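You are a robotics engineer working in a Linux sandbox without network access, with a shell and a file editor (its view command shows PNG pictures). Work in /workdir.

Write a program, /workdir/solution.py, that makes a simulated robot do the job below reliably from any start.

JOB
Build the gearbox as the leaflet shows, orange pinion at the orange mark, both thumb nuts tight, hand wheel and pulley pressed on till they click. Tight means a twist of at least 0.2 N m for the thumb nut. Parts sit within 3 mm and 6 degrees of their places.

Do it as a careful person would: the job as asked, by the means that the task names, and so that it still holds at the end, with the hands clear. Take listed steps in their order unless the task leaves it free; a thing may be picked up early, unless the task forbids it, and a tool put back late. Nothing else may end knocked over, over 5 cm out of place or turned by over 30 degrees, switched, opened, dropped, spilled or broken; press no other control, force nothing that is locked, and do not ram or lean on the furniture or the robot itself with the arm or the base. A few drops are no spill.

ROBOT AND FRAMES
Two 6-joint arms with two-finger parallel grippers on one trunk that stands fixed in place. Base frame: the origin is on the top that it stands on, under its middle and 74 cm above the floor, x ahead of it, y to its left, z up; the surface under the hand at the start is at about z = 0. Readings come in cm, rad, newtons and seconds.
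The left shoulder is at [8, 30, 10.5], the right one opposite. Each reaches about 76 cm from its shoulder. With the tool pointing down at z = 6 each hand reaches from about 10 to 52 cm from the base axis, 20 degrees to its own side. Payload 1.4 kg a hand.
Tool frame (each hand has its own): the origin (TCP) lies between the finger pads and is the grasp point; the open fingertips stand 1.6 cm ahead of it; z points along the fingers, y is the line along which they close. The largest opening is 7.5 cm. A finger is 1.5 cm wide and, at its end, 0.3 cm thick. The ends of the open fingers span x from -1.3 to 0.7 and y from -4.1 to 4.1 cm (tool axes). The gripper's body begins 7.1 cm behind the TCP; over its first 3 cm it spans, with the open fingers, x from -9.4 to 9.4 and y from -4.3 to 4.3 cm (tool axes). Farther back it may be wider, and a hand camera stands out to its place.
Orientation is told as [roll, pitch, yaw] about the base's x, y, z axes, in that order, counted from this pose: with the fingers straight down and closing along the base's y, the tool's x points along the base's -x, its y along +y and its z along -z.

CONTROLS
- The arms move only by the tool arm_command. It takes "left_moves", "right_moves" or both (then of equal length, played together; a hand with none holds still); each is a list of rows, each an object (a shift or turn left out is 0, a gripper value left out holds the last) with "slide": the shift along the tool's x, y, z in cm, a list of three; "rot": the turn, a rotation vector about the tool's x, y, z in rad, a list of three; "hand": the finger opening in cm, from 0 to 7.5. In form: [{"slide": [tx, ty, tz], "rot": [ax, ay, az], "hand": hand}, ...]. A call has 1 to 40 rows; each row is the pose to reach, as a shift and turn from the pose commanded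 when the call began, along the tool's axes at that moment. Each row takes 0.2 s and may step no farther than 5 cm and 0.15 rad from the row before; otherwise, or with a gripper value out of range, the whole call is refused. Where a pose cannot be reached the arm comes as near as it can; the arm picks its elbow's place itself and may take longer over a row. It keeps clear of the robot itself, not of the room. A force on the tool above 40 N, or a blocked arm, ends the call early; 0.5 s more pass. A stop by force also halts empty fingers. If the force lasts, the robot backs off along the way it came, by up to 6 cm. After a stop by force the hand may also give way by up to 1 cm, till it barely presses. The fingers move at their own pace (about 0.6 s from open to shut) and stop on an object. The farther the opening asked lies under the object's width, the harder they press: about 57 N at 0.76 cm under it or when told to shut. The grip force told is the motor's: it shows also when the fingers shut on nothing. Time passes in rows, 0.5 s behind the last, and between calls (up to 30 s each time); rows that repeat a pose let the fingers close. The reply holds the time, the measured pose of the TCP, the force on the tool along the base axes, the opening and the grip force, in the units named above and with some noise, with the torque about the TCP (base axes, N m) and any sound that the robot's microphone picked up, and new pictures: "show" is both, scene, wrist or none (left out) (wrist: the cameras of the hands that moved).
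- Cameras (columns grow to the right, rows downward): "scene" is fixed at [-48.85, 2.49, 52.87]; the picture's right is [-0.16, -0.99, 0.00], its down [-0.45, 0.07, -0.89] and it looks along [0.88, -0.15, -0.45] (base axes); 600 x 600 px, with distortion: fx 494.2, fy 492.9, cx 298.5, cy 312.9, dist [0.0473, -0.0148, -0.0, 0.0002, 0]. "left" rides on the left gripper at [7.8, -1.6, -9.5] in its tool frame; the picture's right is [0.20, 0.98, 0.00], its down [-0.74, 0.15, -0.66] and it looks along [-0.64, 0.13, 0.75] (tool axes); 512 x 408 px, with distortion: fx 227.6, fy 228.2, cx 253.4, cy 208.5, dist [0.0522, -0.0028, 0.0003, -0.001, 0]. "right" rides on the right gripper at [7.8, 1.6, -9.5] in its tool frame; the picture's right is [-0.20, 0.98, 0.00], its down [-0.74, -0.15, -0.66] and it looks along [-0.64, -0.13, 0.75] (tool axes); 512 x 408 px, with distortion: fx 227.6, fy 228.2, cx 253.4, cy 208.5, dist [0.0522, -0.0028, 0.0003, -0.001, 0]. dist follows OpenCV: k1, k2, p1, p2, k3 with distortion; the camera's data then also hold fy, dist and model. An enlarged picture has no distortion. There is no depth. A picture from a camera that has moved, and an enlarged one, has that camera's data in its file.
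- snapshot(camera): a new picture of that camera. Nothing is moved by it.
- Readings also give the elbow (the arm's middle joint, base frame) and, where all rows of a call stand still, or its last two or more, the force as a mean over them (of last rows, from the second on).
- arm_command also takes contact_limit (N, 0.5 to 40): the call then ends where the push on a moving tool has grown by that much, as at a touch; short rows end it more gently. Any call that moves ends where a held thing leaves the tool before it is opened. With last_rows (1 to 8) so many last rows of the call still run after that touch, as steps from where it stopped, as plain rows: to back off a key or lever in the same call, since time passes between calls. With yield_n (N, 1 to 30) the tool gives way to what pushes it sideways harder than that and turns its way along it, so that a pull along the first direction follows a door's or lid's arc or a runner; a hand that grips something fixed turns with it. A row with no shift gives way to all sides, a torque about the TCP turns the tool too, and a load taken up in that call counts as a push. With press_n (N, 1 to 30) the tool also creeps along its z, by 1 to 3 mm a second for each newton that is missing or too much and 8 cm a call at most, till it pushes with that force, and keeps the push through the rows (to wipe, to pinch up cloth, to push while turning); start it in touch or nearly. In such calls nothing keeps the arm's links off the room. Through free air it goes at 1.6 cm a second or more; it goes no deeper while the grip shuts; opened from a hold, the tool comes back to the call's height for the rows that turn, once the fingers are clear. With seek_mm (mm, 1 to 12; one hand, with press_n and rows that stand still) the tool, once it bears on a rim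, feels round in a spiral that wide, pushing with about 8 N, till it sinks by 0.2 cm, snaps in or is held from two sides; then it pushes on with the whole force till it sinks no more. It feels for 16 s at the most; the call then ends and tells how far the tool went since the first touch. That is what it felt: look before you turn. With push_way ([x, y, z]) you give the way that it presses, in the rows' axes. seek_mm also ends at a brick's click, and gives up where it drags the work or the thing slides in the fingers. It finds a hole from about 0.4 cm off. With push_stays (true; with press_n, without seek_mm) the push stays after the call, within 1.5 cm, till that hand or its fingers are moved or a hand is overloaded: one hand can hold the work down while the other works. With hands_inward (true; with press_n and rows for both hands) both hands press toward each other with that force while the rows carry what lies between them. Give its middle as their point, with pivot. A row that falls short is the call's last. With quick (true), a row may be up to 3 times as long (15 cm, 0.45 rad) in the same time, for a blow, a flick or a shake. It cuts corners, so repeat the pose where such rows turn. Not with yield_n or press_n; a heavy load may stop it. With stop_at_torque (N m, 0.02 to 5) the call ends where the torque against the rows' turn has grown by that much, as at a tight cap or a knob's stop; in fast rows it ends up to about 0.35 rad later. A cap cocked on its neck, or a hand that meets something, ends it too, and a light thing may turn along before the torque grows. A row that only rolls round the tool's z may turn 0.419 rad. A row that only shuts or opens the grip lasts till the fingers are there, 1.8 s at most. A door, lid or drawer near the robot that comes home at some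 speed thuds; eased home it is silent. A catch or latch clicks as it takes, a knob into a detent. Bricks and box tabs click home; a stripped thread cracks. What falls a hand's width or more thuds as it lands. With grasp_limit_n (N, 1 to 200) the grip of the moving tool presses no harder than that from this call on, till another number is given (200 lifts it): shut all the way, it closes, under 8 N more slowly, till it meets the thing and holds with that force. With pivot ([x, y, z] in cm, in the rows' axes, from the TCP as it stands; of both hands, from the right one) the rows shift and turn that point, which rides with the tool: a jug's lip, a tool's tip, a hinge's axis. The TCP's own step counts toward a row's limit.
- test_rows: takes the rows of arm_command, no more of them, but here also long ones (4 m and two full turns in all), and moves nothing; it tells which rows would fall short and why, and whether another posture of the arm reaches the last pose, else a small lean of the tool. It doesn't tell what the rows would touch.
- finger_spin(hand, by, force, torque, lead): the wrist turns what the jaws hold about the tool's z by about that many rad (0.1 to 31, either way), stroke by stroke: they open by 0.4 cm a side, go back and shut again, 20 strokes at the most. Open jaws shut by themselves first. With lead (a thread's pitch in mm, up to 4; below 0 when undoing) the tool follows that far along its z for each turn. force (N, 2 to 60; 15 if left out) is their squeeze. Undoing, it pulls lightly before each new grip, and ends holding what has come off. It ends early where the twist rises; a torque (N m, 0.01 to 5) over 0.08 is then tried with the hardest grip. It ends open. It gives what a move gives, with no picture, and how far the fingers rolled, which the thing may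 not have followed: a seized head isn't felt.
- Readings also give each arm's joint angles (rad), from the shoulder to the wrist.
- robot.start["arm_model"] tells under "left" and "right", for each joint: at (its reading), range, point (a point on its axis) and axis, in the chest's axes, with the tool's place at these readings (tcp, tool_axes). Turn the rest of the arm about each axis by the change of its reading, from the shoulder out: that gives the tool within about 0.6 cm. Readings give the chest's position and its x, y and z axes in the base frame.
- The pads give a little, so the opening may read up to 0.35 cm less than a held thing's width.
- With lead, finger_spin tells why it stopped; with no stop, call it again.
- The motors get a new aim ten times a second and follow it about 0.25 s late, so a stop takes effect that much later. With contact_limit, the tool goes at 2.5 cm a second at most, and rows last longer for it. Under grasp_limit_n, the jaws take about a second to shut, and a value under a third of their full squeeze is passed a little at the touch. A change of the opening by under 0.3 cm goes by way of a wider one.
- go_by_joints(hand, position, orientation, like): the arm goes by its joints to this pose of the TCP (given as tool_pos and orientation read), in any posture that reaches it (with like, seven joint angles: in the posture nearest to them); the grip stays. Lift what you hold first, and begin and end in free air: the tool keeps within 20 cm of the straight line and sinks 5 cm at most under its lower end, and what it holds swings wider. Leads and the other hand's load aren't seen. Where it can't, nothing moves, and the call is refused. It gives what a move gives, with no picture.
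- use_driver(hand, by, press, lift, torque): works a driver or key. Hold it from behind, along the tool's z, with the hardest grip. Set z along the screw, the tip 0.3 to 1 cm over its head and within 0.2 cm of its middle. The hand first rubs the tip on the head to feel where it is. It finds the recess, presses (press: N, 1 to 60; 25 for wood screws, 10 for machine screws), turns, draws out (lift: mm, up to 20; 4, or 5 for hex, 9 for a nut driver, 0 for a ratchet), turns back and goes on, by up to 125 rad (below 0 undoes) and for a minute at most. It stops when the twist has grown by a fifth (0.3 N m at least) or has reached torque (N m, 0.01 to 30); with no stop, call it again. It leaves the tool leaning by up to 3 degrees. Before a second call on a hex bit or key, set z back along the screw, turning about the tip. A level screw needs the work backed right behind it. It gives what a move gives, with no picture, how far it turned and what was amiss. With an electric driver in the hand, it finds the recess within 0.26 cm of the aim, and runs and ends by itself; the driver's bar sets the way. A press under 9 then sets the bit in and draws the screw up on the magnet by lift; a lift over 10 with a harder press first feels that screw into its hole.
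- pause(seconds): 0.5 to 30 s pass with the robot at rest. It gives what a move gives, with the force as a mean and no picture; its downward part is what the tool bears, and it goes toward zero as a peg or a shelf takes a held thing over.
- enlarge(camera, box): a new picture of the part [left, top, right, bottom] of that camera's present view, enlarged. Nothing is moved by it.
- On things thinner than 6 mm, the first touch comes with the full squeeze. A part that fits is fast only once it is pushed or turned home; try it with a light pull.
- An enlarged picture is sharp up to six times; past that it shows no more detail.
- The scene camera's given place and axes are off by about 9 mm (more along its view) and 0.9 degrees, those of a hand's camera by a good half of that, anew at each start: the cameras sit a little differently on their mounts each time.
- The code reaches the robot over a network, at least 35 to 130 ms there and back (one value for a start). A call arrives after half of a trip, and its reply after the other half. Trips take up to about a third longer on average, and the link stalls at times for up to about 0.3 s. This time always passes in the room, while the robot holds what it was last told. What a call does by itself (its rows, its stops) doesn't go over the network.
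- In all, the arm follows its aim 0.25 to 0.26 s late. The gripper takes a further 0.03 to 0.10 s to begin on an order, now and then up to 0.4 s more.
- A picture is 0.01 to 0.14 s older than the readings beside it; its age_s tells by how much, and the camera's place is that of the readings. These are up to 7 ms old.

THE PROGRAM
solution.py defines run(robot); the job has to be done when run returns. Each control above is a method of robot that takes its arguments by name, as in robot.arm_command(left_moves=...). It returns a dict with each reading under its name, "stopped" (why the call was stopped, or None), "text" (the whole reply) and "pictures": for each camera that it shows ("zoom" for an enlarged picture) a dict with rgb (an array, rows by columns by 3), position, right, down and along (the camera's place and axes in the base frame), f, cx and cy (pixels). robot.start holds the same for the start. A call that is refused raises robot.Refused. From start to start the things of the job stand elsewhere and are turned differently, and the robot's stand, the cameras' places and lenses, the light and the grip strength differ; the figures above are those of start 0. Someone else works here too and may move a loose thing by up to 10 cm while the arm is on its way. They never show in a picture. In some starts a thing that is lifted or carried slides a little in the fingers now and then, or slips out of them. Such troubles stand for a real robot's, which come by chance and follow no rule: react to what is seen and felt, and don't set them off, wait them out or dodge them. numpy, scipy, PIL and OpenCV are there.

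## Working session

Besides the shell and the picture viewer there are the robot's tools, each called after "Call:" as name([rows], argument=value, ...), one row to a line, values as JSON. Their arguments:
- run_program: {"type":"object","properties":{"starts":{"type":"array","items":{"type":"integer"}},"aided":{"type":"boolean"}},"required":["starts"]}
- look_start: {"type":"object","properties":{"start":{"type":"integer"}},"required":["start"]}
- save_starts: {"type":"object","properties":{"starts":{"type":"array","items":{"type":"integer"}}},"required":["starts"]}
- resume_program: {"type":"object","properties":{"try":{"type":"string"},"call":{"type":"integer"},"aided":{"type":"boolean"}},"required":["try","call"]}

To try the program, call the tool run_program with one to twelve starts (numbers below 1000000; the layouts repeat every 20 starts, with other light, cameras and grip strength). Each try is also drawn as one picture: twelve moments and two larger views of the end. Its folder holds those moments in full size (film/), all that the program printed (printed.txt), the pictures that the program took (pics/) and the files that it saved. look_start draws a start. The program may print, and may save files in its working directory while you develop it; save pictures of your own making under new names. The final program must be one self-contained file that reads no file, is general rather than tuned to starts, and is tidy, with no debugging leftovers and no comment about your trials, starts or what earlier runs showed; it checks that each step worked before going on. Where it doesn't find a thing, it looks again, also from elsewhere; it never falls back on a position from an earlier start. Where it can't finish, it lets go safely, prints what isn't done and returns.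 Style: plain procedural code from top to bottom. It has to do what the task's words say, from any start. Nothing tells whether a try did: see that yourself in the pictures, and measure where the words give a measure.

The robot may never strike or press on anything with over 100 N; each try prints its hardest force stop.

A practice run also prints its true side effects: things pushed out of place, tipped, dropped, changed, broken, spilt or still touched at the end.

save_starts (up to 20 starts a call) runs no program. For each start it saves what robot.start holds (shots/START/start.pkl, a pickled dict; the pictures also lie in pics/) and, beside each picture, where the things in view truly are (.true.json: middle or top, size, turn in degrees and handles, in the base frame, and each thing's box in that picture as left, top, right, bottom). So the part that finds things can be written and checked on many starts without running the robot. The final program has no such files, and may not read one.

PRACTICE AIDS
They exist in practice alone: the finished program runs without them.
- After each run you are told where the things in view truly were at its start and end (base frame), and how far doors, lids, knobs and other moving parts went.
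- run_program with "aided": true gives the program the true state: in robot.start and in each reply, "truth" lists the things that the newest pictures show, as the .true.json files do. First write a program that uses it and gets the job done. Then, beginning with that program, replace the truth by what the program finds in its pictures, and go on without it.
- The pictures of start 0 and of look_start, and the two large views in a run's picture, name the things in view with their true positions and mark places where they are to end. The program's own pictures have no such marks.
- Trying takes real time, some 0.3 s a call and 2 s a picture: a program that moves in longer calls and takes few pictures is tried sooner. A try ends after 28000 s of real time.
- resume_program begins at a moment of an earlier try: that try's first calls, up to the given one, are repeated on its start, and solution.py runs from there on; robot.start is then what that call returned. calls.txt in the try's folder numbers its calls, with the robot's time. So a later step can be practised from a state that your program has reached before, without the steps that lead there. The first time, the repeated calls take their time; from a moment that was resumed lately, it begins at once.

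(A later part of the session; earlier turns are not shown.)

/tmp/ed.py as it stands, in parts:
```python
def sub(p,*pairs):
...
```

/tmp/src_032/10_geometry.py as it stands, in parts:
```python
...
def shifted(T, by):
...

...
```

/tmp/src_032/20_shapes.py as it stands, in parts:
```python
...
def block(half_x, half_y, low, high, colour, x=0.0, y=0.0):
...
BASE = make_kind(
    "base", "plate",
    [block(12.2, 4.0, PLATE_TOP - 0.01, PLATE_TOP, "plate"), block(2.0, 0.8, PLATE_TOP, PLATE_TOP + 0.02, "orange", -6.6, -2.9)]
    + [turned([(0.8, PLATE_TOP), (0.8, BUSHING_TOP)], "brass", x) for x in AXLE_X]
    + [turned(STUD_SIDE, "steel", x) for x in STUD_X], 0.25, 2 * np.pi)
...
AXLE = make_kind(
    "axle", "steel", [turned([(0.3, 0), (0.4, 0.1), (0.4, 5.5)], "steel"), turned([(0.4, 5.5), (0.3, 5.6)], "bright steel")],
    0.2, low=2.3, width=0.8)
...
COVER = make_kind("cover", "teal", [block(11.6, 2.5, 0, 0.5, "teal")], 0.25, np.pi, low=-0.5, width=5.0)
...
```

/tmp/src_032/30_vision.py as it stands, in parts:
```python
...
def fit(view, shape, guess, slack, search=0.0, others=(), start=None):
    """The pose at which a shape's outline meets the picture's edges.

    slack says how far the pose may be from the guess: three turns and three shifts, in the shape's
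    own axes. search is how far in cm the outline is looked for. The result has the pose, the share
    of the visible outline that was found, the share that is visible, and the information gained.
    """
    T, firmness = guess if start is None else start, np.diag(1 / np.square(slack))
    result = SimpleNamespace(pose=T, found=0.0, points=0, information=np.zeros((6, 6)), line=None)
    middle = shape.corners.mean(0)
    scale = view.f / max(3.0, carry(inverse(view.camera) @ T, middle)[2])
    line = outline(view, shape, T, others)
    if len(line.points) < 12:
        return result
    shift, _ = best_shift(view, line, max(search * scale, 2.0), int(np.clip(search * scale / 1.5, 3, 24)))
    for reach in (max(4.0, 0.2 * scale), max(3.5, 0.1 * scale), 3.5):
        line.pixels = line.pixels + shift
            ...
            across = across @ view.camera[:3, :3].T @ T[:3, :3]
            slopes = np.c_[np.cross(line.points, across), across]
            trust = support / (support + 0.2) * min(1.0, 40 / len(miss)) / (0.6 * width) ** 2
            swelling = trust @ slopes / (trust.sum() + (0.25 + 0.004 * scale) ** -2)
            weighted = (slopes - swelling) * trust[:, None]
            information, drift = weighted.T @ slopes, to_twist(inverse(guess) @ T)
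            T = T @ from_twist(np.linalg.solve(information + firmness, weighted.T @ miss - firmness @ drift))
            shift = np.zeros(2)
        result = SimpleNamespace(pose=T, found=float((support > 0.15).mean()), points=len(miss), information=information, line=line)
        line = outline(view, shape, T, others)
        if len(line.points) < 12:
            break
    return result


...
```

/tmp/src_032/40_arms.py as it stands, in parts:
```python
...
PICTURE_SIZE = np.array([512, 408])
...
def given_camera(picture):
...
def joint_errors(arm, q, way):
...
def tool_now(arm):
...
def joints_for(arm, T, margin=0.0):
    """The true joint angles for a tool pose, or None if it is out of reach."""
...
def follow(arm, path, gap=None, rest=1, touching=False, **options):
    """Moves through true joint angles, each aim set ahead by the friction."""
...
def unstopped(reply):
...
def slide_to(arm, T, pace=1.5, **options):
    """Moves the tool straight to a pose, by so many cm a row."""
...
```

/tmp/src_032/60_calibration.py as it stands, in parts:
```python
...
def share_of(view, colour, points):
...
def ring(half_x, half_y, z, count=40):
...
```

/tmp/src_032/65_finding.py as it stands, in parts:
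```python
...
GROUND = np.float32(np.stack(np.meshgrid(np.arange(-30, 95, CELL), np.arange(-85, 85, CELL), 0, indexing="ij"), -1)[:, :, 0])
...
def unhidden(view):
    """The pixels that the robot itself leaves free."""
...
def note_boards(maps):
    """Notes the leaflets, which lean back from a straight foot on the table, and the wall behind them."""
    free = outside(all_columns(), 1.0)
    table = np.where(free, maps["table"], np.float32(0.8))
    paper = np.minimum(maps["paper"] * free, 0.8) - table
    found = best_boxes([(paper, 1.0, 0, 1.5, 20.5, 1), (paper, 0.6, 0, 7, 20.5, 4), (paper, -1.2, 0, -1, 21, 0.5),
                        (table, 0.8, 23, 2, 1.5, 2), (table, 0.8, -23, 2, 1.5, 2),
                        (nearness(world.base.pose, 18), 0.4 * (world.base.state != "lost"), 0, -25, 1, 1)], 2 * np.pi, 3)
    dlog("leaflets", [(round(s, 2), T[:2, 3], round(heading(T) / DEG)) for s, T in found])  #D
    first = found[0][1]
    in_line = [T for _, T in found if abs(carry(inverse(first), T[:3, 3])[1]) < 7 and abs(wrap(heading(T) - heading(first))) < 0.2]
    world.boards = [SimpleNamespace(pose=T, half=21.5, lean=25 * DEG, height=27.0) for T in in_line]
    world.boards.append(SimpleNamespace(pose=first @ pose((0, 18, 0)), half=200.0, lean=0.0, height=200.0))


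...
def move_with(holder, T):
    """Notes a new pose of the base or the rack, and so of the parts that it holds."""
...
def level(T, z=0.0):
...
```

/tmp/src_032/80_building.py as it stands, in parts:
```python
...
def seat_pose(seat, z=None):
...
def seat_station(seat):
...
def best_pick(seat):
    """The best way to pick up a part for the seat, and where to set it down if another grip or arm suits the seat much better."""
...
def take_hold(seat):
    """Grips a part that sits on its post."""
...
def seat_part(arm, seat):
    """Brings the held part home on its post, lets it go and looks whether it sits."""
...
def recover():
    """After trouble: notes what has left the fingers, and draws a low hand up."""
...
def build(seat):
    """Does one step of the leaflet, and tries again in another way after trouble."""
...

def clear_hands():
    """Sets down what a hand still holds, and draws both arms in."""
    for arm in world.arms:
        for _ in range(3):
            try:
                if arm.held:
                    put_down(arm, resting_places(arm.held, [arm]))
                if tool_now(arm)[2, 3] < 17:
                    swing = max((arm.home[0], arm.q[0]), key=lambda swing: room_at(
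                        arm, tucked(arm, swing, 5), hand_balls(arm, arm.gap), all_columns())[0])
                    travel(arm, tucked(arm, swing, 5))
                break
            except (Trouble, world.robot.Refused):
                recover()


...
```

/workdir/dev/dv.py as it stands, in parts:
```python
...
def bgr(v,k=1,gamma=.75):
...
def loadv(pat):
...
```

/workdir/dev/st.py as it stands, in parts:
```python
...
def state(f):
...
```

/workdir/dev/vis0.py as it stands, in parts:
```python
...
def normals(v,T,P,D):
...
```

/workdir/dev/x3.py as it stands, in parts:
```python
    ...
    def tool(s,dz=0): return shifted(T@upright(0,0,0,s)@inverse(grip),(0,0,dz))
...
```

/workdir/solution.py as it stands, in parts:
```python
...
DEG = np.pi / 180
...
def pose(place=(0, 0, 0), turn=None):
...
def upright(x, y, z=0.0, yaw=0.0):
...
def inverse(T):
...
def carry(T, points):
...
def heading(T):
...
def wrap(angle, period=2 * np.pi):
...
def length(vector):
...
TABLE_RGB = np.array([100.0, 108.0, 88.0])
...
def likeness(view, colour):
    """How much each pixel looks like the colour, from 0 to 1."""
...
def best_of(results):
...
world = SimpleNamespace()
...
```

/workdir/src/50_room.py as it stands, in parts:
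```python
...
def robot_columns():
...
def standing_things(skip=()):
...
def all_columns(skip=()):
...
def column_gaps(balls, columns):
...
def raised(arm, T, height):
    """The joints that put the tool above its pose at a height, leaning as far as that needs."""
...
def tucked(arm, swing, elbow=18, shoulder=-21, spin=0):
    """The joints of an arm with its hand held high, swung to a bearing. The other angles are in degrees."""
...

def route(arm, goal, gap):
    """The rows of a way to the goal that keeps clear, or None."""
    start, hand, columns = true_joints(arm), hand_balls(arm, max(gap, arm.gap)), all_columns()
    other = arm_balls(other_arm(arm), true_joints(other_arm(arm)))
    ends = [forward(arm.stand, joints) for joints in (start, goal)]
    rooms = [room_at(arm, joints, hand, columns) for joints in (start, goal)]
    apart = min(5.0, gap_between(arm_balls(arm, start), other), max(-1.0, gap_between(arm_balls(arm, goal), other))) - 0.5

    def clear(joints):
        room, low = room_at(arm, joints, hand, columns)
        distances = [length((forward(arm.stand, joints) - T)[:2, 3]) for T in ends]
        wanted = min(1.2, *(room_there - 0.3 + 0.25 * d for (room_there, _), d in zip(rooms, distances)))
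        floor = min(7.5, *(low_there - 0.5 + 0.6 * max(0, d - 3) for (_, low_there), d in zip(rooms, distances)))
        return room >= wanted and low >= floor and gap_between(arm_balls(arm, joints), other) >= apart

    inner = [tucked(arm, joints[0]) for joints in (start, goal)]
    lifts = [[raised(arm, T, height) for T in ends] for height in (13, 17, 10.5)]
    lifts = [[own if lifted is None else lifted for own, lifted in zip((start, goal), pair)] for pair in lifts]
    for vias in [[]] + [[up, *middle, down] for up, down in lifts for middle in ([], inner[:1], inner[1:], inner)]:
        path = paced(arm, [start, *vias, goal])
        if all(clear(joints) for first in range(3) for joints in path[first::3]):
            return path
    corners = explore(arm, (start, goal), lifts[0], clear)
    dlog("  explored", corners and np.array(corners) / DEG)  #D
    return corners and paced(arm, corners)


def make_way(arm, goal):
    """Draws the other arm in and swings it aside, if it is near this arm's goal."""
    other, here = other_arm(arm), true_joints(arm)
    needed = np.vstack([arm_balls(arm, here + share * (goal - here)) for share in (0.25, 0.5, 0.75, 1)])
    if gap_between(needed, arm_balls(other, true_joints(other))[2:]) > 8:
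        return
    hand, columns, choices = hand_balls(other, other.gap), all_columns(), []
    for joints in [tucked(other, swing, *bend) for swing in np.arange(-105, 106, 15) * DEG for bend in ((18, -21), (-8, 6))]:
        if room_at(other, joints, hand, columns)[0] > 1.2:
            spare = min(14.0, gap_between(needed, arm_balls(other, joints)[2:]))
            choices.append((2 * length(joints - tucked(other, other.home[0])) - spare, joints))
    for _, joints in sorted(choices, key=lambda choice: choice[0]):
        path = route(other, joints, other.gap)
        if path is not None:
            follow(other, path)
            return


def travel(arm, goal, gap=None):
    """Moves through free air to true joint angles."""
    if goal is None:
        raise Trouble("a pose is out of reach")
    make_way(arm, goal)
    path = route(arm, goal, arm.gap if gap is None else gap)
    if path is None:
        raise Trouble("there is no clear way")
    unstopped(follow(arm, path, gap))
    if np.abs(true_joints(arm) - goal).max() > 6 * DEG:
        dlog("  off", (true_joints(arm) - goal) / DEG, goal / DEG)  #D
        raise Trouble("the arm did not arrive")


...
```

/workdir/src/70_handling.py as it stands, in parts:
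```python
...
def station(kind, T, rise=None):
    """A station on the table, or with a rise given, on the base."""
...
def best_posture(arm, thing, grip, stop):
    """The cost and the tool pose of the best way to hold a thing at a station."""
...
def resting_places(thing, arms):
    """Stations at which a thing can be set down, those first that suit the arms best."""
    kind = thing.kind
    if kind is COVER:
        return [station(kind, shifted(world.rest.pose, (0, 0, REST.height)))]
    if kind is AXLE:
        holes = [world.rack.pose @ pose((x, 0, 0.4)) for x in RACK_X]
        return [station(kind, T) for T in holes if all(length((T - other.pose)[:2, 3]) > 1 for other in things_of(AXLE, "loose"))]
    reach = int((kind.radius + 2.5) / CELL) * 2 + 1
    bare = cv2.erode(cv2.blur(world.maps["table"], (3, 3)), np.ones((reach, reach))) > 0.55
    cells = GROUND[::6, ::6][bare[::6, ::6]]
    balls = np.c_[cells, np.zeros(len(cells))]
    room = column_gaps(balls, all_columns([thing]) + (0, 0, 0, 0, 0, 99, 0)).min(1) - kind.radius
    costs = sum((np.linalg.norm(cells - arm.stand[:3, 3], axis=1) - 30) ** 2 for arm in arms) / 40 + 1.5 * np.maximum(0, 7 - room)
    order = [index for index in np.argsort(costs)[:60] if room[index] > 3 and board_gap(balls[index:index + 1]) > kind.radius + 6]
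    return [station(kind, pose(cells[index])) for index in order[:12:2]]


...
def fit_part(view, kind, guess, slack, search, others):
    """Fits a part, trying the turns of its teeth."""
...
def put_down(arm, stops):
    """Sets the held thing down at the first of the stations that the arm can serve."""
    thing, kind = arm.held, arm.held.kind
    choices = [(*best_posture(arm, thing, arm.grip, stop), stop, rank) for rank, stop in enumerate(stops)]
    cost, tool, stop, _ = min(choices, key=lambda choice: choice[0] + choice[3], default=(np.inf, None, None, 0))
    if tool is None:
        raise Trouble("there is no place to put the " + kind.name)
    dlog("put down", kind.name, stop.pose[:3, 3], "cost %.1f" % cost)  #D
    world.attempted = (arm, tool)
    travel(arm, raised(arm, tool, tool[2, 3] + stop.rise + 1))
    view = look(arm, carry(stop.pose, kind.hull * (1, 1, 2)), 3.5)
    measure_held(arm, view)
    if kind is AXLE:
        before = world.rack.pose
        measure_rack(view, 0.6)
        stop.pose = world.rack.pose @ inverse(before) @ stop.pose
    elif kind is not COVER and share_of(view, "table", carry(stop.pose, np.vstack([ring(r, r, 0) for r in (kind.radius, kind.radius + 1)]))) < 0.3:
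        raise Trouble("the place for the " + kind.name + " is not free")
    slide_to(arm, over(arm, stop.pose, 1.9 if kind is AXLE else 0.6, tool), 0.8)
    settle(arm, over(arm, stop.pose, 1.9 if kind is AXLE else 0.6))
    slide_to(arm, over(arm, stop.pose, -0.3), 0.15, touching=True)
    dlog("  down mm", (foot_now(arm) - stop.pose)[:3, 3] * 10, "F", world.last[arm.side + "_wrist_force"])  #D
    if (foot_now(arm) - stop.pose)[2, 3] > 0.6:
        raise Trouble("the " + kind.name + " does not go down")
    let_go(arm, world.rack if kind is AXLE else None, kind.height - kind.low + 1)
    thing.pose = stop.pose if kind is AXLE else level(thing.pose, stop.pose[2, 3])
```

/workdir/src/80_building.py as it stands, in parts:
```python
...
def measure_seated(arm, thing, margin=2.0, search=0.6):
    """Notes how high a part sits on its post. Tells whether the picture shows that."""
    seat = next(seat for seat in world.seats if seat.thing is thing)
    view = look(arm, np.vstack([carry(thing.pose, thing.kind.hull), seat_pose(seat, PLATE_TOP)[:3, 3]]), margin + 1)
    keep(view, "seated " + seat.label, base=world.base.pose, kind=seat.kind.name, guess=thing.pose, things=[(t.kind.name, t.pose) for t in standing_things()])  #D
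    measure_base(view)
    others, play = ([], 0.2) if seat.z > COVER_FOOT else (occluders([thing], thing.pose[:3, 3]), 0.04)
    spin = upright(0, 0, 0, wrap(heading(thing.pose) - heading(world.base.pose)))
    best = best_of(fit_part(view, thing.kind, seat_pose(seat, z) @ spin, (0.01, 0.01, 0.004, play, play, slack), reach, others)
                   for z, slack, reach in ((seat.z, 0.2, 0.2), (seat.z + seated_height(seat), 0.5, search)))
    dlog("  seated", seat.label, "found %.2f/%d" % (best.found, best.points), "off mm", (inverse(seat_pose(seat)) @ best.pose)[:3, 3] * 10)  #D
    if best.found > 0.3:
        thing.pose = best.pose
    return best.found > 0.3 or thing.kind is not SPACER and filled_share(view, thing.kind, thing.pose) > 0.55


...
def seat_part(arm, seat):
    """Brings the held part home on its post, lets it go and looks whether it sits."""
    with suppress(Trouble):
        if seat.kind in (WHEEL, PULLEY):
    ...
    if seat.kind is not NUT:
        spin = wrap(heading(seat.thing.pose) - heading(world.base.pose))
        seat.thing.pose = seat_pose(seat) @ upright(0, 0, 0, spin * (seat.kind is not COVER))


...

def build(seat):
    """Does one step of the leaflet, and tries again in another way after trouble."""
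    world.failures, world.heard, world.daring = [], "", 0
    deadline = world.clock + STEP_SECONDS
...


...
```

View /workdir/runs/032_start111/film.png

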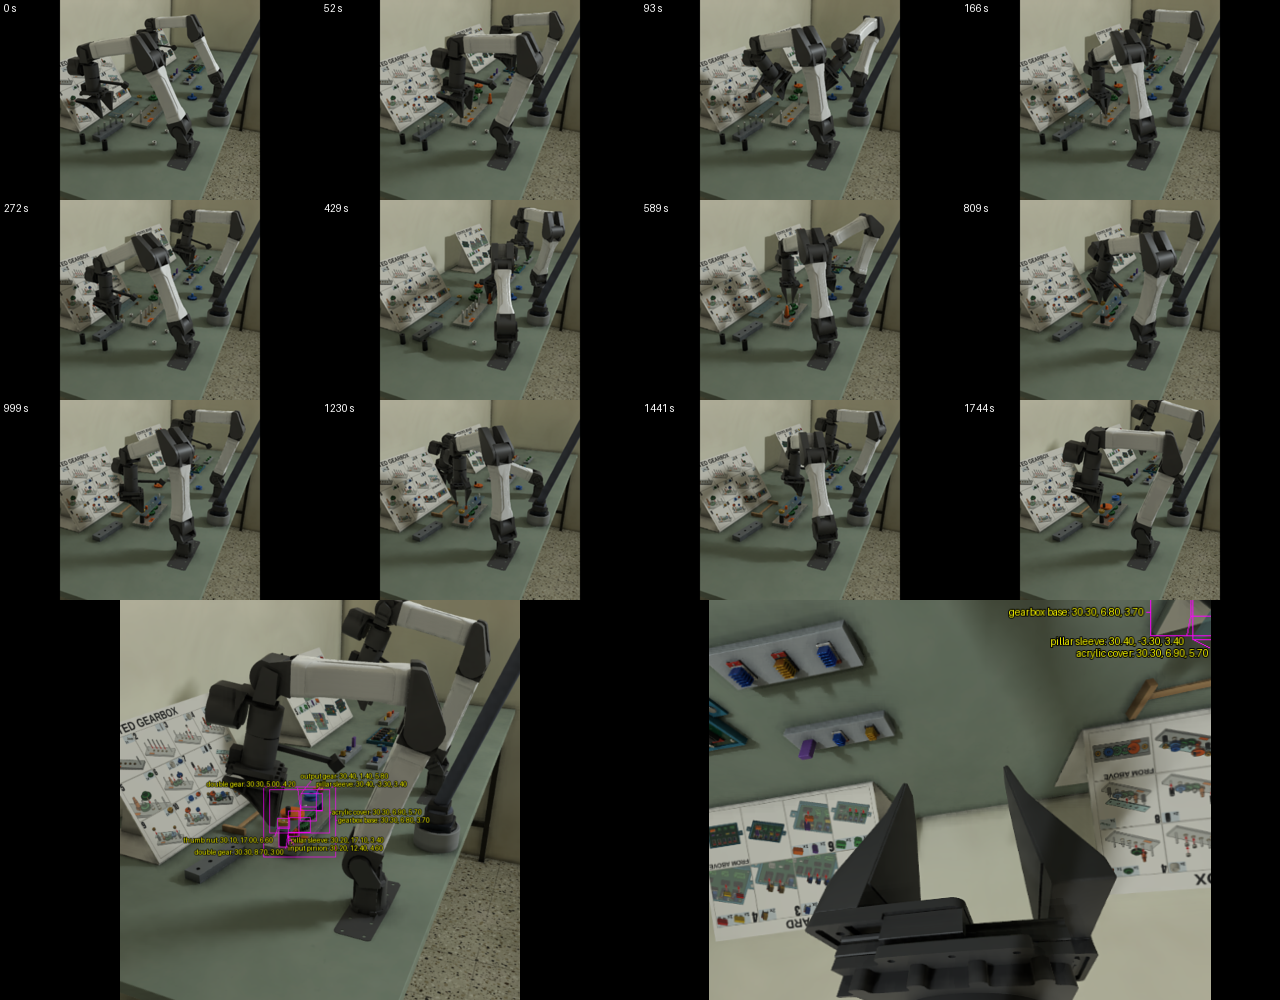

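```bash
cd /workdir; cat > /tmp/e3.py <<'E'
exec(open('/workdir/dev/ed.py').read())
sub('src/65_finding.py','pose((0, 18, 0))','pose((0, 16.5, 0))')
sub('src/50_room.py','''def route(arm, goal, gap):
    """The rows of a way to the goal that keeps clear, or None."""
''','''def route(arm, goal, gap, widening=0.25):
    """The rows of a way to the goal that keeps clear, or None. Away from its ends it has to widen by so much for each cm."""
''','room_there - 0.3 + 0.25 * d','room_there - 0.3 + widening * d',
'''    path = route(arm, goal, arm.gap if gap is None else gap)
    if path is None:
''','''    width = arm.gap if gap is None else gap
    path = route(arm, goal, width)
    if path is None:
        path = route(arm, goal, width, 0.04)
    if path is None:
''',
'''    for joints in [tucked(other, swing, *bend) for swing in np.arange(-105, 106, 15) * DEG for bend in ((18, -21), (-8, 6))]:
''','''    bends = ((18, -21), (-8, 6), (-10, -35))
    for joints in [tucked(other, swing, *bend) for swing in np.arange(-105, 106, 15) * DEG for bend in bends]:
''')
sub('src/70_handling.py','''    cost, tool, stop, _ = min(choices, key=lambda choice: choice[0] + choice[3], default=(np.inf, None, None, 0))
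''','''    _, tool, stop, _ = min(choices, key=lambda choice: choice[0] + choice[3], default=(np.inf, None, None, 0))
''','''stop.pose[:3, 3], "cost %.1f" % cost)  #D''','''stop.pose[:3, 3])  #D''')
sub('src/30_vision.py',', information=np.zeros((6, 6)), line=None)',', information=np.zeros((6, 6)))','information=information, line=line)','information=information)')
sub('src/80_building.py','''            build(seat)
''','''            build(seat)
            print("%.0f s, %s: done" % (world.clock, seat.label))  #C
''')
E
python3 /tmp/e3.py; cd dev; cat > t_k6.py <<'E'
from t_j2 import *
state('032_start116/state1039'); world.failures=[]
world.boards[-1].pose=world.boards[-1].pose@pose((0,-1.5,0))
seat=world.seats[-1]
for world.daring in (1,):
    plan,relay=best_pick(seat)
    arm=plan.arm; goal=raised(arm,plan.tool,plan.tool[2,3]+4.4); t=time.time()
    p=route(arm,goal,6.8,0.04); print(plan.cost,(goal/DEG).round(),p is not None,time.time()-t)
    arm.q=goal-arm.errors[:6]; arm.held=plan.thing; arm.grip=plan.grip; plan.thing.state='held'; arm.gap=5.3
    stop=seat_station(seat); c,tool=best_posture(arm,arm.held,arm.grip,stop); g=raised(arm,tool,tool[2,3]+stop.rise+2.2); print(c,(g/DEG).round(),[route(arm,g,5.3,w) is not None for w in (0.25,0.04)])
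E
python3 t_k6.py; cd ..; python3 dev/build.py; awk 'length>125{print FILENAME":"FNR": "length}' solution.py | wc -l; grep -n "\.line\b" src/*.py; for f in src/*.py; do grep -v "#D$" $f | sed 's/  #C$//' | awk -v f=$f 'length>125{print f": "$0}'; done
```

```text
7.616601109040077 [-12.  52. -35. -58. -22. -23.] True 0.06521940231323242
1.0678558509083593 [-57.  19.   2. -61. -26. -29.] [False, False]
2190 lines
33
src/20_shapes.py:                 rows.append(np.c_[points, np.tile(np.r_[(b - a) / length(b - a), normals[face], normals[other]], (count, 1))])
src/20_shapes.py:     [block(12.2, 4.0, PLATE_TOP - 0.01, PLATE_TOP, "plate"), block(2.0, 0.8, PLATE_TOP, PLATE_TOP + 0.02, "orange", -6.6, -2.9)]
src/20_shapes.py:     "thumb nut", "brass", [drum(0.8, 0, 0.45, "brass"), drum(1.3, 0.4, 1.4, "brass", chamfer=0.05)], 0.12, low=0.5, width=2.6)
src/20_shapes.py:     "hand wheel", "orange", [drum(1.0, 0, 0.45, "orange"), piece(drum(2.7, 0.4, 1.2, "orange").corners, "orange", HANDLE_SWEEP)],
src/20_shapes.py:     "pulley", "blue", [turned([(1.9, 0), (1.9, 0.3), (1.45, 0.7)], "blue"), turned([(1.45, 0.7), (1.9, 1.1), (1.9, 1.4)], "blue")],
src/20_shapes.py: PALM = make_shape([piece([(x, y, z) for x, front in ((1.0, -7.6), (-9.4, -5.0)) for y in (-5.5, 5.5) for z in (front, -10)], "finger")], 2.0)
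src/40_arms.py:         checks=10, errors=USUAL_ERRORS.copy(), gap=start[side + "_finger_gap"], mount=inverse(tool) @ given_camera(picture), table=TABLE_RGB,
src/40_arms.py:         first, last = np.clip([(pixels - f * margin / depths).min(0), (pixels + f * margin / depths).max(0)], 0, PICTURE_SIZE)
src/40_arms.py:         q, lag = joints - joint_errors(arm, joints - arm.errors[:6], way), 0.8 * arm.lag * np.exp(-np.abs(joints - start) / DEG)
src/50_room.py:     return [thing for thing in world.things if thing.state not in ("held", "lost") and not any(thing is other for other in skip)]
src/50_room.py:     return np.where((flat > 0) & (up > 0), np.hypot(flat, up), np.where(flat > -2e-3, np.maximum(flat, up), up)) - balls[:, 3:]
src/50_room.py:         shoulder, elbow, pitch, roll = world.dice.triangular((-0.9, -0.7, -0.8, -0.4), (-0.6, 0.4, 0, 0), (0.8, 0.9, 0.4, 0.4))
src/60_calibration.py:     return [(label, middles[label], stats[label]) for label in range(1, count) if stats[label, cv2.CC_STAT_AREA] >= least], labels
src/65_finding.py:     """Adds pictures to the findings: maps of how much the table's cells look like each colour at its level, and spotted parts."""
src/65_finding.py:             weight = cv2.remap(unhidden(view), pixels, None, cv2.INTER_NEAREST) * 1e3 / np.einsum("ijk,ijk->ij", local, local)
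src/65_finding.py:             findings.sums[name] = findings.sums[name] + weight * cv2.remap(likeness(view, colour), pixels, None, cv2.INTER_LINEAR)
src/65_finding.py:     return np.all([column_gaps(cells, column[None] + (0, 0, 0, 0, 0, 99, 0))[:, 0] > margin for column in columns], 0).reshape(GROUND.shape[:2])
src/65_finding.py:     in_line = [T for _, T in found if abs(carry(inverse(first), T[:3, 3])[1]) < 7 and abs(wrap(heading(T) - heading(first))) < 0.2]
src/65_finding.py:     built = [(thing.kind.shape, inverse(world.base.pose) @ thing.pose) for thing in standing_things() if thing.holder is world.base]
src/65_finding.py:     starts = [(first.pose, 0.1)] + [(shifted(guess, depth * sight / length(sight)), search + 1.2) for depth in (0, -0.7, 0.7)]
src/68_survey.py:     """Looks wherever least has been seen, first round the places at which these lost things were. Tells whether one was found."""
src/70_handling.py:     unlike = [length(T[:3, :3] - tool[:3, :3]) for other, tool in world.failures if other is arm and length((T - tool)[:2, 3]) < 3]
src/70_handling.py:         return [station(kind, T) for T in holes if all(length((T - other.pose)[:2, 3]) > 1 for other in things_of(AXLE, "loose"))]
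src/70_handling.py:     costs = sum((np.linalg.norm(cells - arm.stand[:3, 3], axis=1) - 30) ** 2 for arm in arms) / 40 + 1.5 * np.maximum(0, 7 - room)
src/70_handling.py:     order = [index for index in np.argsort(costs)[:60] if room[index] > 3 and board_gap(balls[index:index + 1]) > kind.radius + 6]
src/70_handling.py:     unstopped(follow(arm, [row for a, b in zip(corners, corners[1:]) for row in np.linspace(a, b, 2 + int(length(b - a) / 0.08))[1:]] or corners))
src/70_handling.py:     elif kind is not COVER and share_of(view, "table", carry(stop.pose, np.vstack([ring(r, r, 0) for r in (kind.radius, kind.radius + 1)]))) < 0.3:
src/80_building.py:     """The best way to pick up a part for the seat, and where to set it down if another grip or arm suits the seat much better."""
src/80_building.py:     """Pushes the held part down to its seat. Where it sticks it is wiggled, and the cover is also lifted off the axles' tips."""
src/80_building.py:         poses = [middle @ upright(*carry(upright(0, 0, bounce * (a < 4), a + 2.4 * count), (0.12 * size, 0, 0)), twist * size * np.sin(a / 2))
src/80_building.py:     best = best_of(fit_part(view, thing.kind, seat_pose(seat, z) @ spin, (0.01, 0.01, 0.004, play, play, slack), reach, others)
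src/80_building.py:     seat.thing.pose = seat_pose(seat, seat.z + max(felt, 0)) @ upright(0, 0, 0, wrap(heading(seat.thing.pose) - heading(world.base.pose)))
src/80_building.py:     idle = [(spins[:mark + 3][-1], turn_through(arm, nut, plan.grip, spins[mark:mark + 3], 2)) for mark in range(1, len(spins), 3)]
```

```bash
cd /workdir; grep -n "#" solution.py | cut -c1-130; grep -n -i "start\b.*[0-9]\|trial\|dlog\|keep(\|say(\|open(\|truth" solution.py | cut -c1-140 | head -20
```

```text
28:# ---------------------------------------------------------------------------------------- poses
82:# ----------------------------------------------------------------------------------- kinematics
83:# Joint angles count from the posture with the upper arm upright and the fingers straight down.
151:# --------------------------------------------------------------------------------------- shapes
152:# A shape is a set of convex pieces. A piece's column is its footprint, a rounded box, with its
153:# top: x, y, half length, half width, corner radius, top.
232:# A part is gripped with the finger tips "low" above its foot, where it is "width" wide.
267:# A finger's sections in the tool frame: z, then x and thickness of its near and of its far edge.
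288:# --------------------------------------------------------------------------------------- vision
289:# Tints are the logarithms of red over green, blue over green and brightness, taken against the
290:# table's. Each colour has the range of tints it takes in light and shade.
309:# The mixes of red, green and blue that rise at the edge of a coloured thing, but not at a shadow's.
479:# ----------------------------------------------------------------------------------------- arms
480:# An arm's errors hold, for its six joints each, the offset, the sag under load and the slack, then
481:# how its camera sits against the given mount, and how its stand sits on the table. Friction leaves
482:# a joint behind its aim, according to the way it went last; its lag is what it did beyond that.
674:# ----------------------------------------------------------------------------- keeping clear
675:# The arms are covered with balls (x, y, z, radius). What stands on the table is a set of columns,
676:# the leaflets and the wall are boards. Daring, from 0 to 2, trims the margins for a part in a tight spot.
793:# ----------------------------------------------------------------------------------- travelling
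949:# ---------------------------------------------------------------------------------- calibration
1093:# -------------------------------------------------------------------------------------- finding
1094:# Long things are looked for in maps of the table drawn from all pictures, round parts in each
1095:# picture by their colour and outline.
1344:# ------------------------------------------------------------------------------- looking about
1460:# ------------------------------------------------------------------------------ choosing a grip
1461:# A grip is the pose of the thing in the tool frame. A station is a pose at which a thing is to be
1462:# held, with how far the hand must be able to rise from there and how wide its fingers will open.
1551:# ------------------------------------------------------------------------------------ measuring
1642:# ----------------------------------------------------------------------------- picking, putting
1756:# ------------------------------------------------------------------------------------- building
1757:# A seat is a part's place on the base: x along the base, z of its foot, and the z of the mouth,
1758:# where its foot first meets the hole or the post that takes it.
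2007:# ------------------------------------------------------------------------------------- screwing
2008:# The wrist's torque reading includes the joints' friction, so it is taken against a stroke made
2009:# with open fingers.
2087:# -------------------------------------------------------------------------------------- the job
441:    T, firmness = guess if start is None else start, np.diag(1 / np.square(slack))
648:    path = [joints_for(arm, between(start, T, (row + 1) / count), -0.03) for row in range(count)]
867:    apart = min(5.0, gap_between(arm_balls(arm, start), other), max(-1.0, gap_between(arm_balls(arm, goal), other))) - 0.5
883:    corners = explore(arm, (start, goal), lifts[0], clear)
1761:NUT_START = 6.7
1792:    return NUT_START - seat.z if seat.kind is NUT else 1.3 * world.daring * (seat.kind is SLEEVE)
```

```bash
cd /workdir; python3 dev/build.py >/dev/null; cp solution.py /tmp/before_wrap.py; cat > /tmp/e4.py <<'E'
exec(open('/workdir/dev/ed.py').read())
sub('src/20_shapes.py',
'rows.append(np.c_[points, np.tile(np.r_[(b - a) / length(b - a), normals[face], normals[other]], (count, 1))])',
'directions = np.r_[(b - a) / length(b - a), normals[face], normals[other]]\n                rows.append(np.c_[points, np.tile(directions, (count, 1))])',
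'PLATE_TOP, "plate"), block(2.0','PLATE_TOP, "plate"),\n     block(2.0',
'chamfer=0.05)], 0.12, low=0.5','chamfer=0.05)],\n    0.12, low=0.5',
'"hand wheel", "orange", [drum','"hand wheel", "orange",\n    [drum',
'"pulley", "blue", [turned','"pulley", "blue",\n    [turned',
'(-9.4, -5.0)) for y in (-5.5, 5.5)','(-9.4, -5.0))\n                          for y in (-5.5, 5.5)')
sub('src/40_arms.py','gap=start[side + "_finger_gap"], mount=inverse(tool) @ given_camera(picture), table=TABLE_RGB,','gap=start[side + "_finger_gap"],\n        mount=inverse(tool) @ given_camera(picture), table=TABLE_RGB,',
'        first, last = np.clip([(pixels - f * margin / depths).min(0), (pixels + f * margin / depths).max(0)], 0, PICTURE_SIZE)',
'        border = f * margin / depths\n        first, last = np.clip([(pixels - border).min(0), (pixels + border).max(0)], 0, PICTURE_SIZE)',
'        q, lag = joints - joint_errors(arm, joints - arm.errors[:6], way), 0.8 * arm.lag * np.exp(-np.abs(joints - start) / DEG)',
'        q = joints - joint_errors(arm, joints - arm.errors[:6], way)\n        lag = 0.8 * arm.lag * np.exp(-np.abs(joints - start) / DEG)')
sub('src/50_room.py','for thing in world.things if thing.state not in ("held", "lost") and','for thing in world.things\n            if thing.state not in ("held", "lost") and',
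'    return np.where((flat > 0) & (up > 0), np.hypot(flat, up), np.where(flat > -2e-3, np.maximum(flat, up), up)) - balls[:, 3:]',
'    straight = np.where(flat > -2e-3, np.maximum(flat, up), up)\n    return np.where((flat > 0) & (up > 0), np.hypot(flat, up), straight) - balls[:, 3:]',
'world.dice.triangular((-0.9','world.dice.triangular(\n            (-0.9')
sub('src/60_calibration.py','    return [(label, middles[label], stats[label]) for label in range(1, count) if stats[label, cv2.CC_STAT_AREA] >= least], labels',
'    large = [label for label in range(1, count) if stats[label, cv2.CC_STAT_AREA] >= least]\n    return [(label, middles[label], stats[label]) for label in large], labels')
sub('src/65_finding.py','"""Adds pictures to the findings: maps of how much the table\'s cells look like each colour at its level, and spotted parts."""',
'"""Adds pictures to the findings: maps of how much the table\'s cells look like each colour, and spotted parts."""',
'            weight = cv2.remap(unhidden(view), pixels, None, cv2.INTER_NEAREST) * 1e3 / np.einsum("ijk,ijk->ij", local, local)',
'            visible = cv2.remap(unhidden(view), pixels, None, cv2.INTER_NEAREST)\n            weight = visible * 1e3 / np.einsum("ijk,ijk->ij", local, local)',
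'            findings.sums[name] = findings.sums[name] + weight * cv2.remap(likeness(view, colour), pixels, None, cv2.INTER_LINEAR)',
'            alike = cv2.remap(likeness(view, colour), pixels, None, cv2.INTER_LINEAR)\n            findings.sums[name] = findings.sums[name] + weight * alike',
'    return np.all([column_gaps(cells, column[None] + (0, 0, 0, 0, 0, 99, 0))[:, 0] > margin for column in columns], 0).reshape(GROUND.shape[:2])',
'    clear = [column_gaps(cells, column[None] + (0, 0, 0, 0, 0, 99, 0))[:, 0] > margin for column in columns]\n    return np.all(clear, 0).reshape(GROUND.shape[:2])',
'[T for _, T in found if abs(carry','[T for _, T in found\n               if abs(carry',
'@ thing.pose) for thing in standing_things() if thing.holder is world.base]','@ thing.pose)\n             for thing in standing_things() if thing.holder is world.base]',
'search + 1.2) for depth in (0, -0.7, 0.7)]','search + 1.2)\n                                    for depth in (0, -0.7, 0.7)]')
sub('src/68_survey.py','first round the places at which these lost things were. Tells whether one was found.','first round where these lost things were. Tells whether one was found.')
sub('src/70_handling.py','tool[:3, :3]) for other, tool in world.failures if','tool[:3, :3])\n              for other, tool in world.failures if',
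'[station(kind, T) for T in holes if all(','[station(kind, T) for T in holes\n                if all(',
'    costs = sum((np.linalg.norm(cells - arm.stand[:3, 3], axis=1) - 30) ** 2 for arm in arms) / 40 + 1.5 * np.maximum(0, 7 - room)',
'    awkward = sum((np.linalg.norm(cells - arm.stand[:3, 3], axis=1) - 30) ** 2 for arm in arms) / 40\n    costs = awkward + 1.5 * np.maximum(0, 7 - room)',
'np.argsort(costs)[:60] if room','np.argsort(costs)[:60]\n             if room',
'    unstopped(follow(arm, [row for a, b in zip(corners, corners[1:]) for row in np.linspace(a, b, 2 + int(length(b - a) / 0.08))[1:]] or corners))',
'    rows = [row for a, b in zip(corners, corners[1:]) for row in np.linspace(a, b, 2 + int(length(b - a) / 0.08))[1:]]\n    unstopped(follow(arm, rows or corners))',
'''    if kind is AXLE:
        before = world.rack.pose''','''    surroundings = carry(stop.pose, np.vstack([ring(r, r, 0) for r in (kind.radius, kind.radius + 1)]))
    if kind is AXLE:
        before = world.rack.pose''',
'share_of(view, "table", carry(stop.pose, np.vstack([ring(r, r, 0) for r in (kind.radius, kind.radius + 1)]))) < 0.3','share_of(view, "table", surroundings) < 0.3')
sub('src/80_building.py','and where to set it down if another grip or arm suits the seat much better.','and where to set it down if another grip or arm suits much better.',
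'Where it sticks it is wiggled, and the cover is also lifted off the axles\' tips.','Where it sticks it is wiggled, the cover also lifted off the axles\' tips.',
'(0.12 * size, 0, 0)), twist * size','(0.12 * size, 0, 0)),\n                                  twist * size',
'    best = best_of(fit_part(view, thing.kind, seat_pose(seat, z) @ spin,','    best = best_of(\n        fit_part(view, thing.kind, seat_pose(seat, z) @ spin,',
'\n                   for z, slack, reach in','\n        for z, slack, reach in',
'    seat.thing.pose = seat_pose(seat, seat.z + max(felt, 0)) @ upright(0, 0, 0, wrap(heading(seat.thing.pose) - heading(world.base.pose)))',
'    spin = wrap(heading(seat.thing.pose) - heading(world.base.pose))\n    seat.thing.pose = seat_pose(seat, seat.z + max(felt, 0)) @ upright(0, 0, 0, spin)',
'spins[mark:mark + 3], 2)) for mark in','spins[mark:mark + 3], 2))\n            for mark in')
E
python3 /tmp/e4.py; python3 dev/build.py; awk 'length>125' solution.py | wc -l; python3 - <<'E'
import ast,difflib
a=ast.unparse(ast.parse(open('/tmp/before_wrap.py').read())).split('\n'); b=ast.unparse(ast.parse(open('/workdir/solution.py').read())).split('\n')
print('\n'.join(l[:150] for l in difflib.unified_diff(a,b,lineterm='',n=0) if not l.startswith('@@')))
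import sys; sys.path.insert(0,'/workdir'); import solution
print([k.radius for k in (solution.AXLE,solution.COVER)])
E
cd dev; sed -i 's/    stop=seat_station(seat); c/    world.arms[1].q=tucked(world.arms[1],0.0)-world.arms[1].errors[:6]; stop=seat_station(seat); c/' t_k6.py; python3 t_k6.py
```

```text
2219 lines
0
--- 
+++ 
-                rows.append(np.c_[points, np.tile(np.r_[(b - a) / length(b - a), normals[face], normals[other]], (count, 1))])
+                directions = np.r_[(b - a) / length(b - a), normals[face], normals[other]]
+                rows.append(np.c_[points, np.tile(directions, (count, 1))])
-        first, last = np.clip([(pixels - f * margin / depths).min(0), (pixels + f * margin / depths).max(0)], 0, PICTURE_SIZE)
+        border = f * margin / depths
+        first, last = np.clip([(pixels - border).min(0), (pixels + border).max(0)], 0, PICTURE_SIZE)
-        q, lag = (joints - joint_errors(arm, joints - arm.errors[:6], way), 0.8 * arm.lag * np.exp(-np.abs(joints - start) / DEG))
+        q = joints - joint_errors(arm, joints - arm.errors[:6], way)
+        lag = 0.8 * arm.lag * np.exp(-np.abs(joints - start) / DEG)
-    return np.where((flat > 0) & (up > 0), np.hypot(flat, up), np.where(flat > -0.002, np.maximum(flat, up), up)) - balls[:, 3:]
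+    straight = np.where(flat > -0.002, np.maximum(flat, up), up)
+    return np.where((flat > 0) & (up > 0), np.hypot(flat, up), straight) - balls[:, 3:]
-    return ([(label, middles[label], stats[label]) for label in range(1, count) if stats[label, cv2.CC_STAT_AREA] >= least], labels)
+    large = [label for label in range(1, count) if stats[label, cv2.CC_STAT_AREA] >= least]
+    return ([(label, middles[label], stats[label]) for label in large], labels)
-    """Adds pictures to the findings: maps of how much the table's cells look like each colour at its level, and spotted parts."""
+    """Adds pictures to the findings: maps of how much the table's cells look like each colour, and spotted parts."""
-            weight = cv2.remap(unhidden(view), pixels, None, cv2.INTER_NEAREST) * 1000.0 / np.einsum('ijk,ijk->ij', local, local)
-            findings.sums[name] = findings.sums[name] + weight * cv2.remap(likeness(view, colour), pixels, None, cv2.INTER_LINEAR)
+            visible = cv2.remap(unhidden(view), pixels, None, cv2.INTER_NEAREST)
+            weight = visible * 1000.0 / np.einsum('ijk,ijk->ij', local, local)
+            alike = cv2.remap(likeness(view, colour), pixels, None, cv2.INTER_LINEAR)
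+            findings.sums[name] = findings.sums[name] + weight * alike
-    return np.all([column_gaps(cells, column[None] + (0, 0, 0, 0, 0, 99, 0))[:, 0] > margin for column in columns], 0).reshape(GROUND.shape[:2])
+    clear = [column_gaps(cells, column[None] + (0, 0, 0, 0, 0, 99, 0))[:, 0] > margin for column in columns]
+    return np.all(clear, 0).reshape(GROUND.shape[:2])
-    """Looks wherever least has been seen, first round the places at which these lost things were. Tells whether one was found."""
+    """Looks wherever least has been seen, first round where these lost things were. Tells whether one was found."""
-    costs = sum(((np.linalg.norm(cells - arm.stand[:3, 3], axis=1) - 30) ** 2 for arm in arms)) / 40 + 1.5 * np.maximum(0, 7 - room)
+    awkward = sum(((np.linalg.norm(cells - arm.stand[:3, 3], axis=1) - 30) ** 2 for arm in arms)) / 40
+    costs = awkward + 1.5 * np.maximum(0, 7 - room)
-    unstopped(follow(arm, [row for a, b in zip(corners, corners[1:]) for row in np.linspace(a, b, 2 + int(length(b - a) / 0.08))[1:]] or corners))
+    rows = [row for a, b in zip(corners, corners[1:]) for row in np.linspace(a, b, 2 + int(length(b - a) / 0.08))[1:]]
+    unstopped(follow(arm, rows or corners))
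+    surroundings = carry(stop.pose, np.vstack([ring(r, r, 0) for r in (kind.radius, kind.radius + 1)]))
-    elif kind is not COVER and share_of(view, 'table', carry(stop.pose, np.vstack([ring(r, r, 0) for r in (kind.radius, kind.radius + 1)]))) < 0.3:
+    elif kind is not COVER and share_of(view, 'table', surroundings) < 0.3:
-    """The best way to pick up a part for the seat, and where to set it down if another grip or arm suits the seat much better."""
+    """The best way to pick up a part for the seat, and where to set it down if another grip or arm suits much better."""
-    """Pushes the held part down to its seat. Where it sticks it is wiggled, and the cover is also lifted off the axles' tips."""
+    """Pushes the held part down to its seat. Where it sticks it is wiggled, the cover also lifted off the axles' tips."""
-    seat.thing.pose = seat_pose(seat, seat.z + max(felt, 0)) @ upright(0, 0, 0, wrap(heading(seat.thing.pose) - heading(world.base.pose)))
+    spin = wrap(heading(seat.thing.pose) - heading(world.base.pose))
+    seat.thing.pose = seat_pose(seat, seat.z + max(felt, 0)) @ upright(0, 0, 0, spin)
[np.float64(0.4008000000000001), np.float64(11.866338946785566)]
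7.616601109040077 [-12.  52. -35. -58. -22. -23.] True 0.06668424606323242
1.0678558509083593 [-57.  19.   2. -61. -26. -29.] [False, True]
```

```bash
cd /workdir/runs; for r in 031_start113 031_start102; do ls -l --time-style=+%H:%M:%S $r/state* | awk '{print $6,$7}' | sort | sed 's/.*\///;' >/dev/null; ls -l --time-style=+%H:%M $r/state* | awk '{sub(/.*state/,"",$7); print $6,$7}' | sort | tr '\n' ' '; echo; done; ls -l --time-style=+%H:%M 031_start113/pics | awk 'NR%40==2{print $6,$7}' | tr '\n' ' '; cd ../dev; python3 - <<'E'
from dv import *
vs=loadv('031_start113/v/*seat_sleeve_2*')+loadv('031_start113/v/*seated_sleeve_2*')+loadv('031_start113/v/*seated_cover*')+loadv('031_start113/v/*seat_thumb_nut_2*')[:1]+loadv('031_start113/v/*seat_pulley*')[:1]
ims=[cv2.resize(bgr(v),(512,408)) for v in vs][:6]
while len(ims)<6: ims.append(ims[0]*0)
cv2.imwrite('/tmp/a.png',np.vstack([np.hstack(ims[:3]),np.hstack(ims[3:6])]))
E
```

```text
05:30 74.pkl 05:31 100.pkl 05:32 126.pkl 05:33 154.pkl 05:34 180.pkl 05:35 207.pkl 05:36 230.pkl 05:37 254.pkl 05:38 277.pkl 05:40 304.pkl 05:40 325.pkl 05:41 347.pkl 05:42 370.pkl 05:43 395.pkl 05:46 428.pkl 05:47 450.pkl 06:21 721.pkl 07:03 1008.pkl 07:07 1029.pkl 
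05:30 67.pkl 05:31 91.pkl 05:32 115.pkl 05:33 139.pkl 05:34 163.pkl 05:34 186.pkl 05:36 214.pkl 05:37 238.pkl 05:39 262.pkl 05:39 284.pkl 05:40 307.pkl 05:42 350.pkl 05:42 373.pkl 05:44 401.pkl 05:45 432.pkl 05:46 454.pkl 06:03 698.pkl 06:24 948.pkl 06:25 972.pkl 
00:00 000_left.json 00:00 050_zoom.json 00:00 1046_zoom.json 00:00 155_zoom.json 00:00 271_zoom.json 00:00 370_zoom.json 00:00 479_zoom.json 00:00 670_zoom.json 00:00 915_zoom.json 
```

View /tmp/a.png

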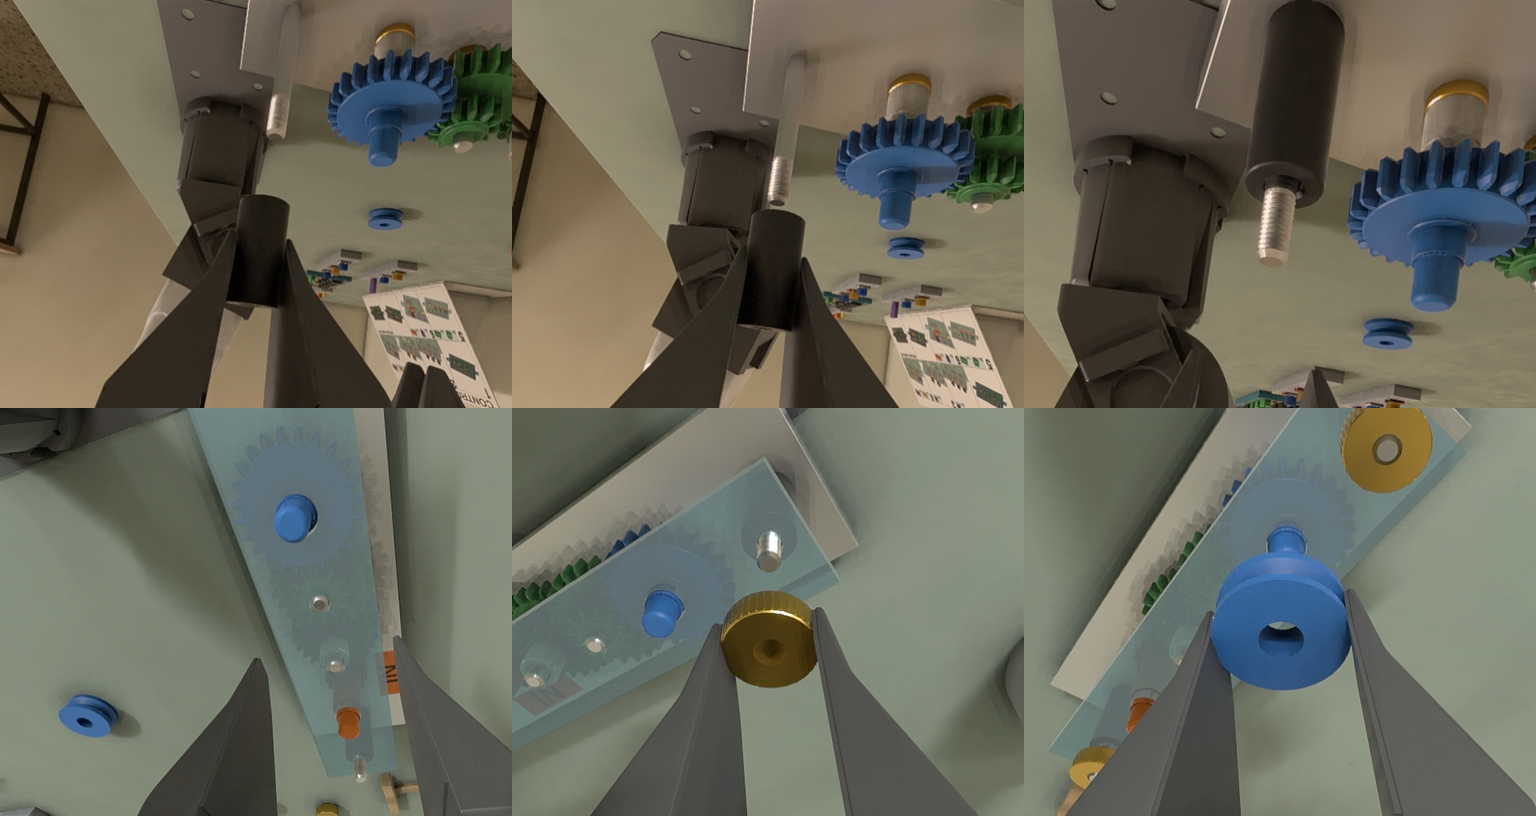

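```bash
cd /workdir; cat > /tmp/e5.py <<'E'
exec(open('/workdir/dev/ed.py').read())
sub('src/80_building.py','''def clear_hands():
''','''def rim_gap(kind, along, columns):
    """How near the outline of the base or of its cover comes to these columns, if the base is shifted along itself."""
    half_length, half_width = np.abs(kind.hull[:, :2]).max(0)
    rim = [(x, y, 0) for x in np.linspace(-half_length, half_length, 13) for y in np.linspace(-half_width, half_width, 5)]
    points = carry(level(world.base.pose) @ pose((along, 0, 0)), np.array(rim))
    return column_gaps(np.c_[points, np.zeros(len(points))], columns).min()


def draw_base_clear():
    """If the cover would come to lie against an arm's foot, draws the base away by the axle that leads."""
    feet = robot_columns()
    parts = all_columns([thing for thing in world.things if world.base in (thing, thing.holder)])[len(feet):]
    along = next((x for x in (0, 2, -2, 3, -3, 3.8, -3.8)
                  if rim_gap(COVER, x, feet) > 1.0 and (x == 0 or rim_gap(BASE, x, parts) > 0.2)), 0)
    if along == 0:
        return
    seat, shift = world.seats[3 if along > 0 else 0], along * world.base.pose[:3, 0] * (1, 1, 0)
    try:
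        arm = take_hold(seat)
        seat.home = False
        slide_to(arm, shifted(tool_now(arm), shift), 0.2, touching=True)
        move_with(world.base, shifted(world.base.pose, shift))
        seat_part(arm, seat)
    except (Trouble, world.robot.Refused):
        recover()
    build(seat)


def clear_hands():
''','''(world.clock, seat.label))  #C
''','''(world.clock, seat.label))  #C
            if seat is world.seats[3]:
                draw_base_clear()
''','''if world.base in (thing, thing.holder)])''','''if thing is world.base or thing.holder is world.base])''')
E
python3 /tmp/e5.py; cd dev; cat > t_k7.py <<'E'
from t_j2 import *
import glob
G=draw_base_clear.__globals__
class Stop(Exception): pass
def reach_for(plan,m): print('   plan',plan.arm.side,plan.cost,(joints_for(plan.arm,plan.tool)/DEG).round()); world.plan=plan; raise Stop
G['reach_for']=reach_for
for run in sorted(glob.glob('/workdir/runs/03[12]_start*')):
    fs=sorted(glob.glob(run+'/state*.pkl'),key=lambda s:int(s.split('state')[-1][:-4]))
    if len(fs)<5: continue
    state(fs[4][len('/workdir/runs/'):-4]); world.failures=[]
    print(run[-3:],round(rim_gap(COVER,0,robot_columns()),1),end=' | ')
    try: draw_base_clear()
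    except Stop:
        feet=robot_columns(); parts=all_columns([t for t in world.things if t is world.base or t.holder is world.base])[len(feet):]
        print([(x,round(rim_gap(COVER,x,feet),1),round(rim_gap(BASE,x,parts),1)) for x in (0,2,-2,3,-3,3.8,-3.8)],world.base.pose[:3,3],[a.stand[:3,3] for a in world.arms],world.plan.thing.pose[:3,3])
E
python3 t_k7.py; grep -n "^def move_with" -A7 ../src/65_finding.py
```

```text
100 10.9 | 102 12.9 | 103 15.3 | 105 15.2 | 109 18.9 | 110 13.1 | 113 -0.0 | 101 6.5 | 104 5.9 | 106 16.3 | 107 18.8 | 108 11.9 | 111 18.4 | 112 7.5 | 115 23.0 | 116 14.3 | 117 8.3 | 118 6.2 | 153:def move_with(holder, T):
154-    """Notes a new pose of the base or the rack, and so of the parts that it holds."""
155-    change = T @ inverse(holder.pose)
156-    for thing in world.things:
157-        if thing is holder or thing.holder is holder:
158-            thing.pose = from_twist(to_twist(change @ thing.pose))
159-
160-
```

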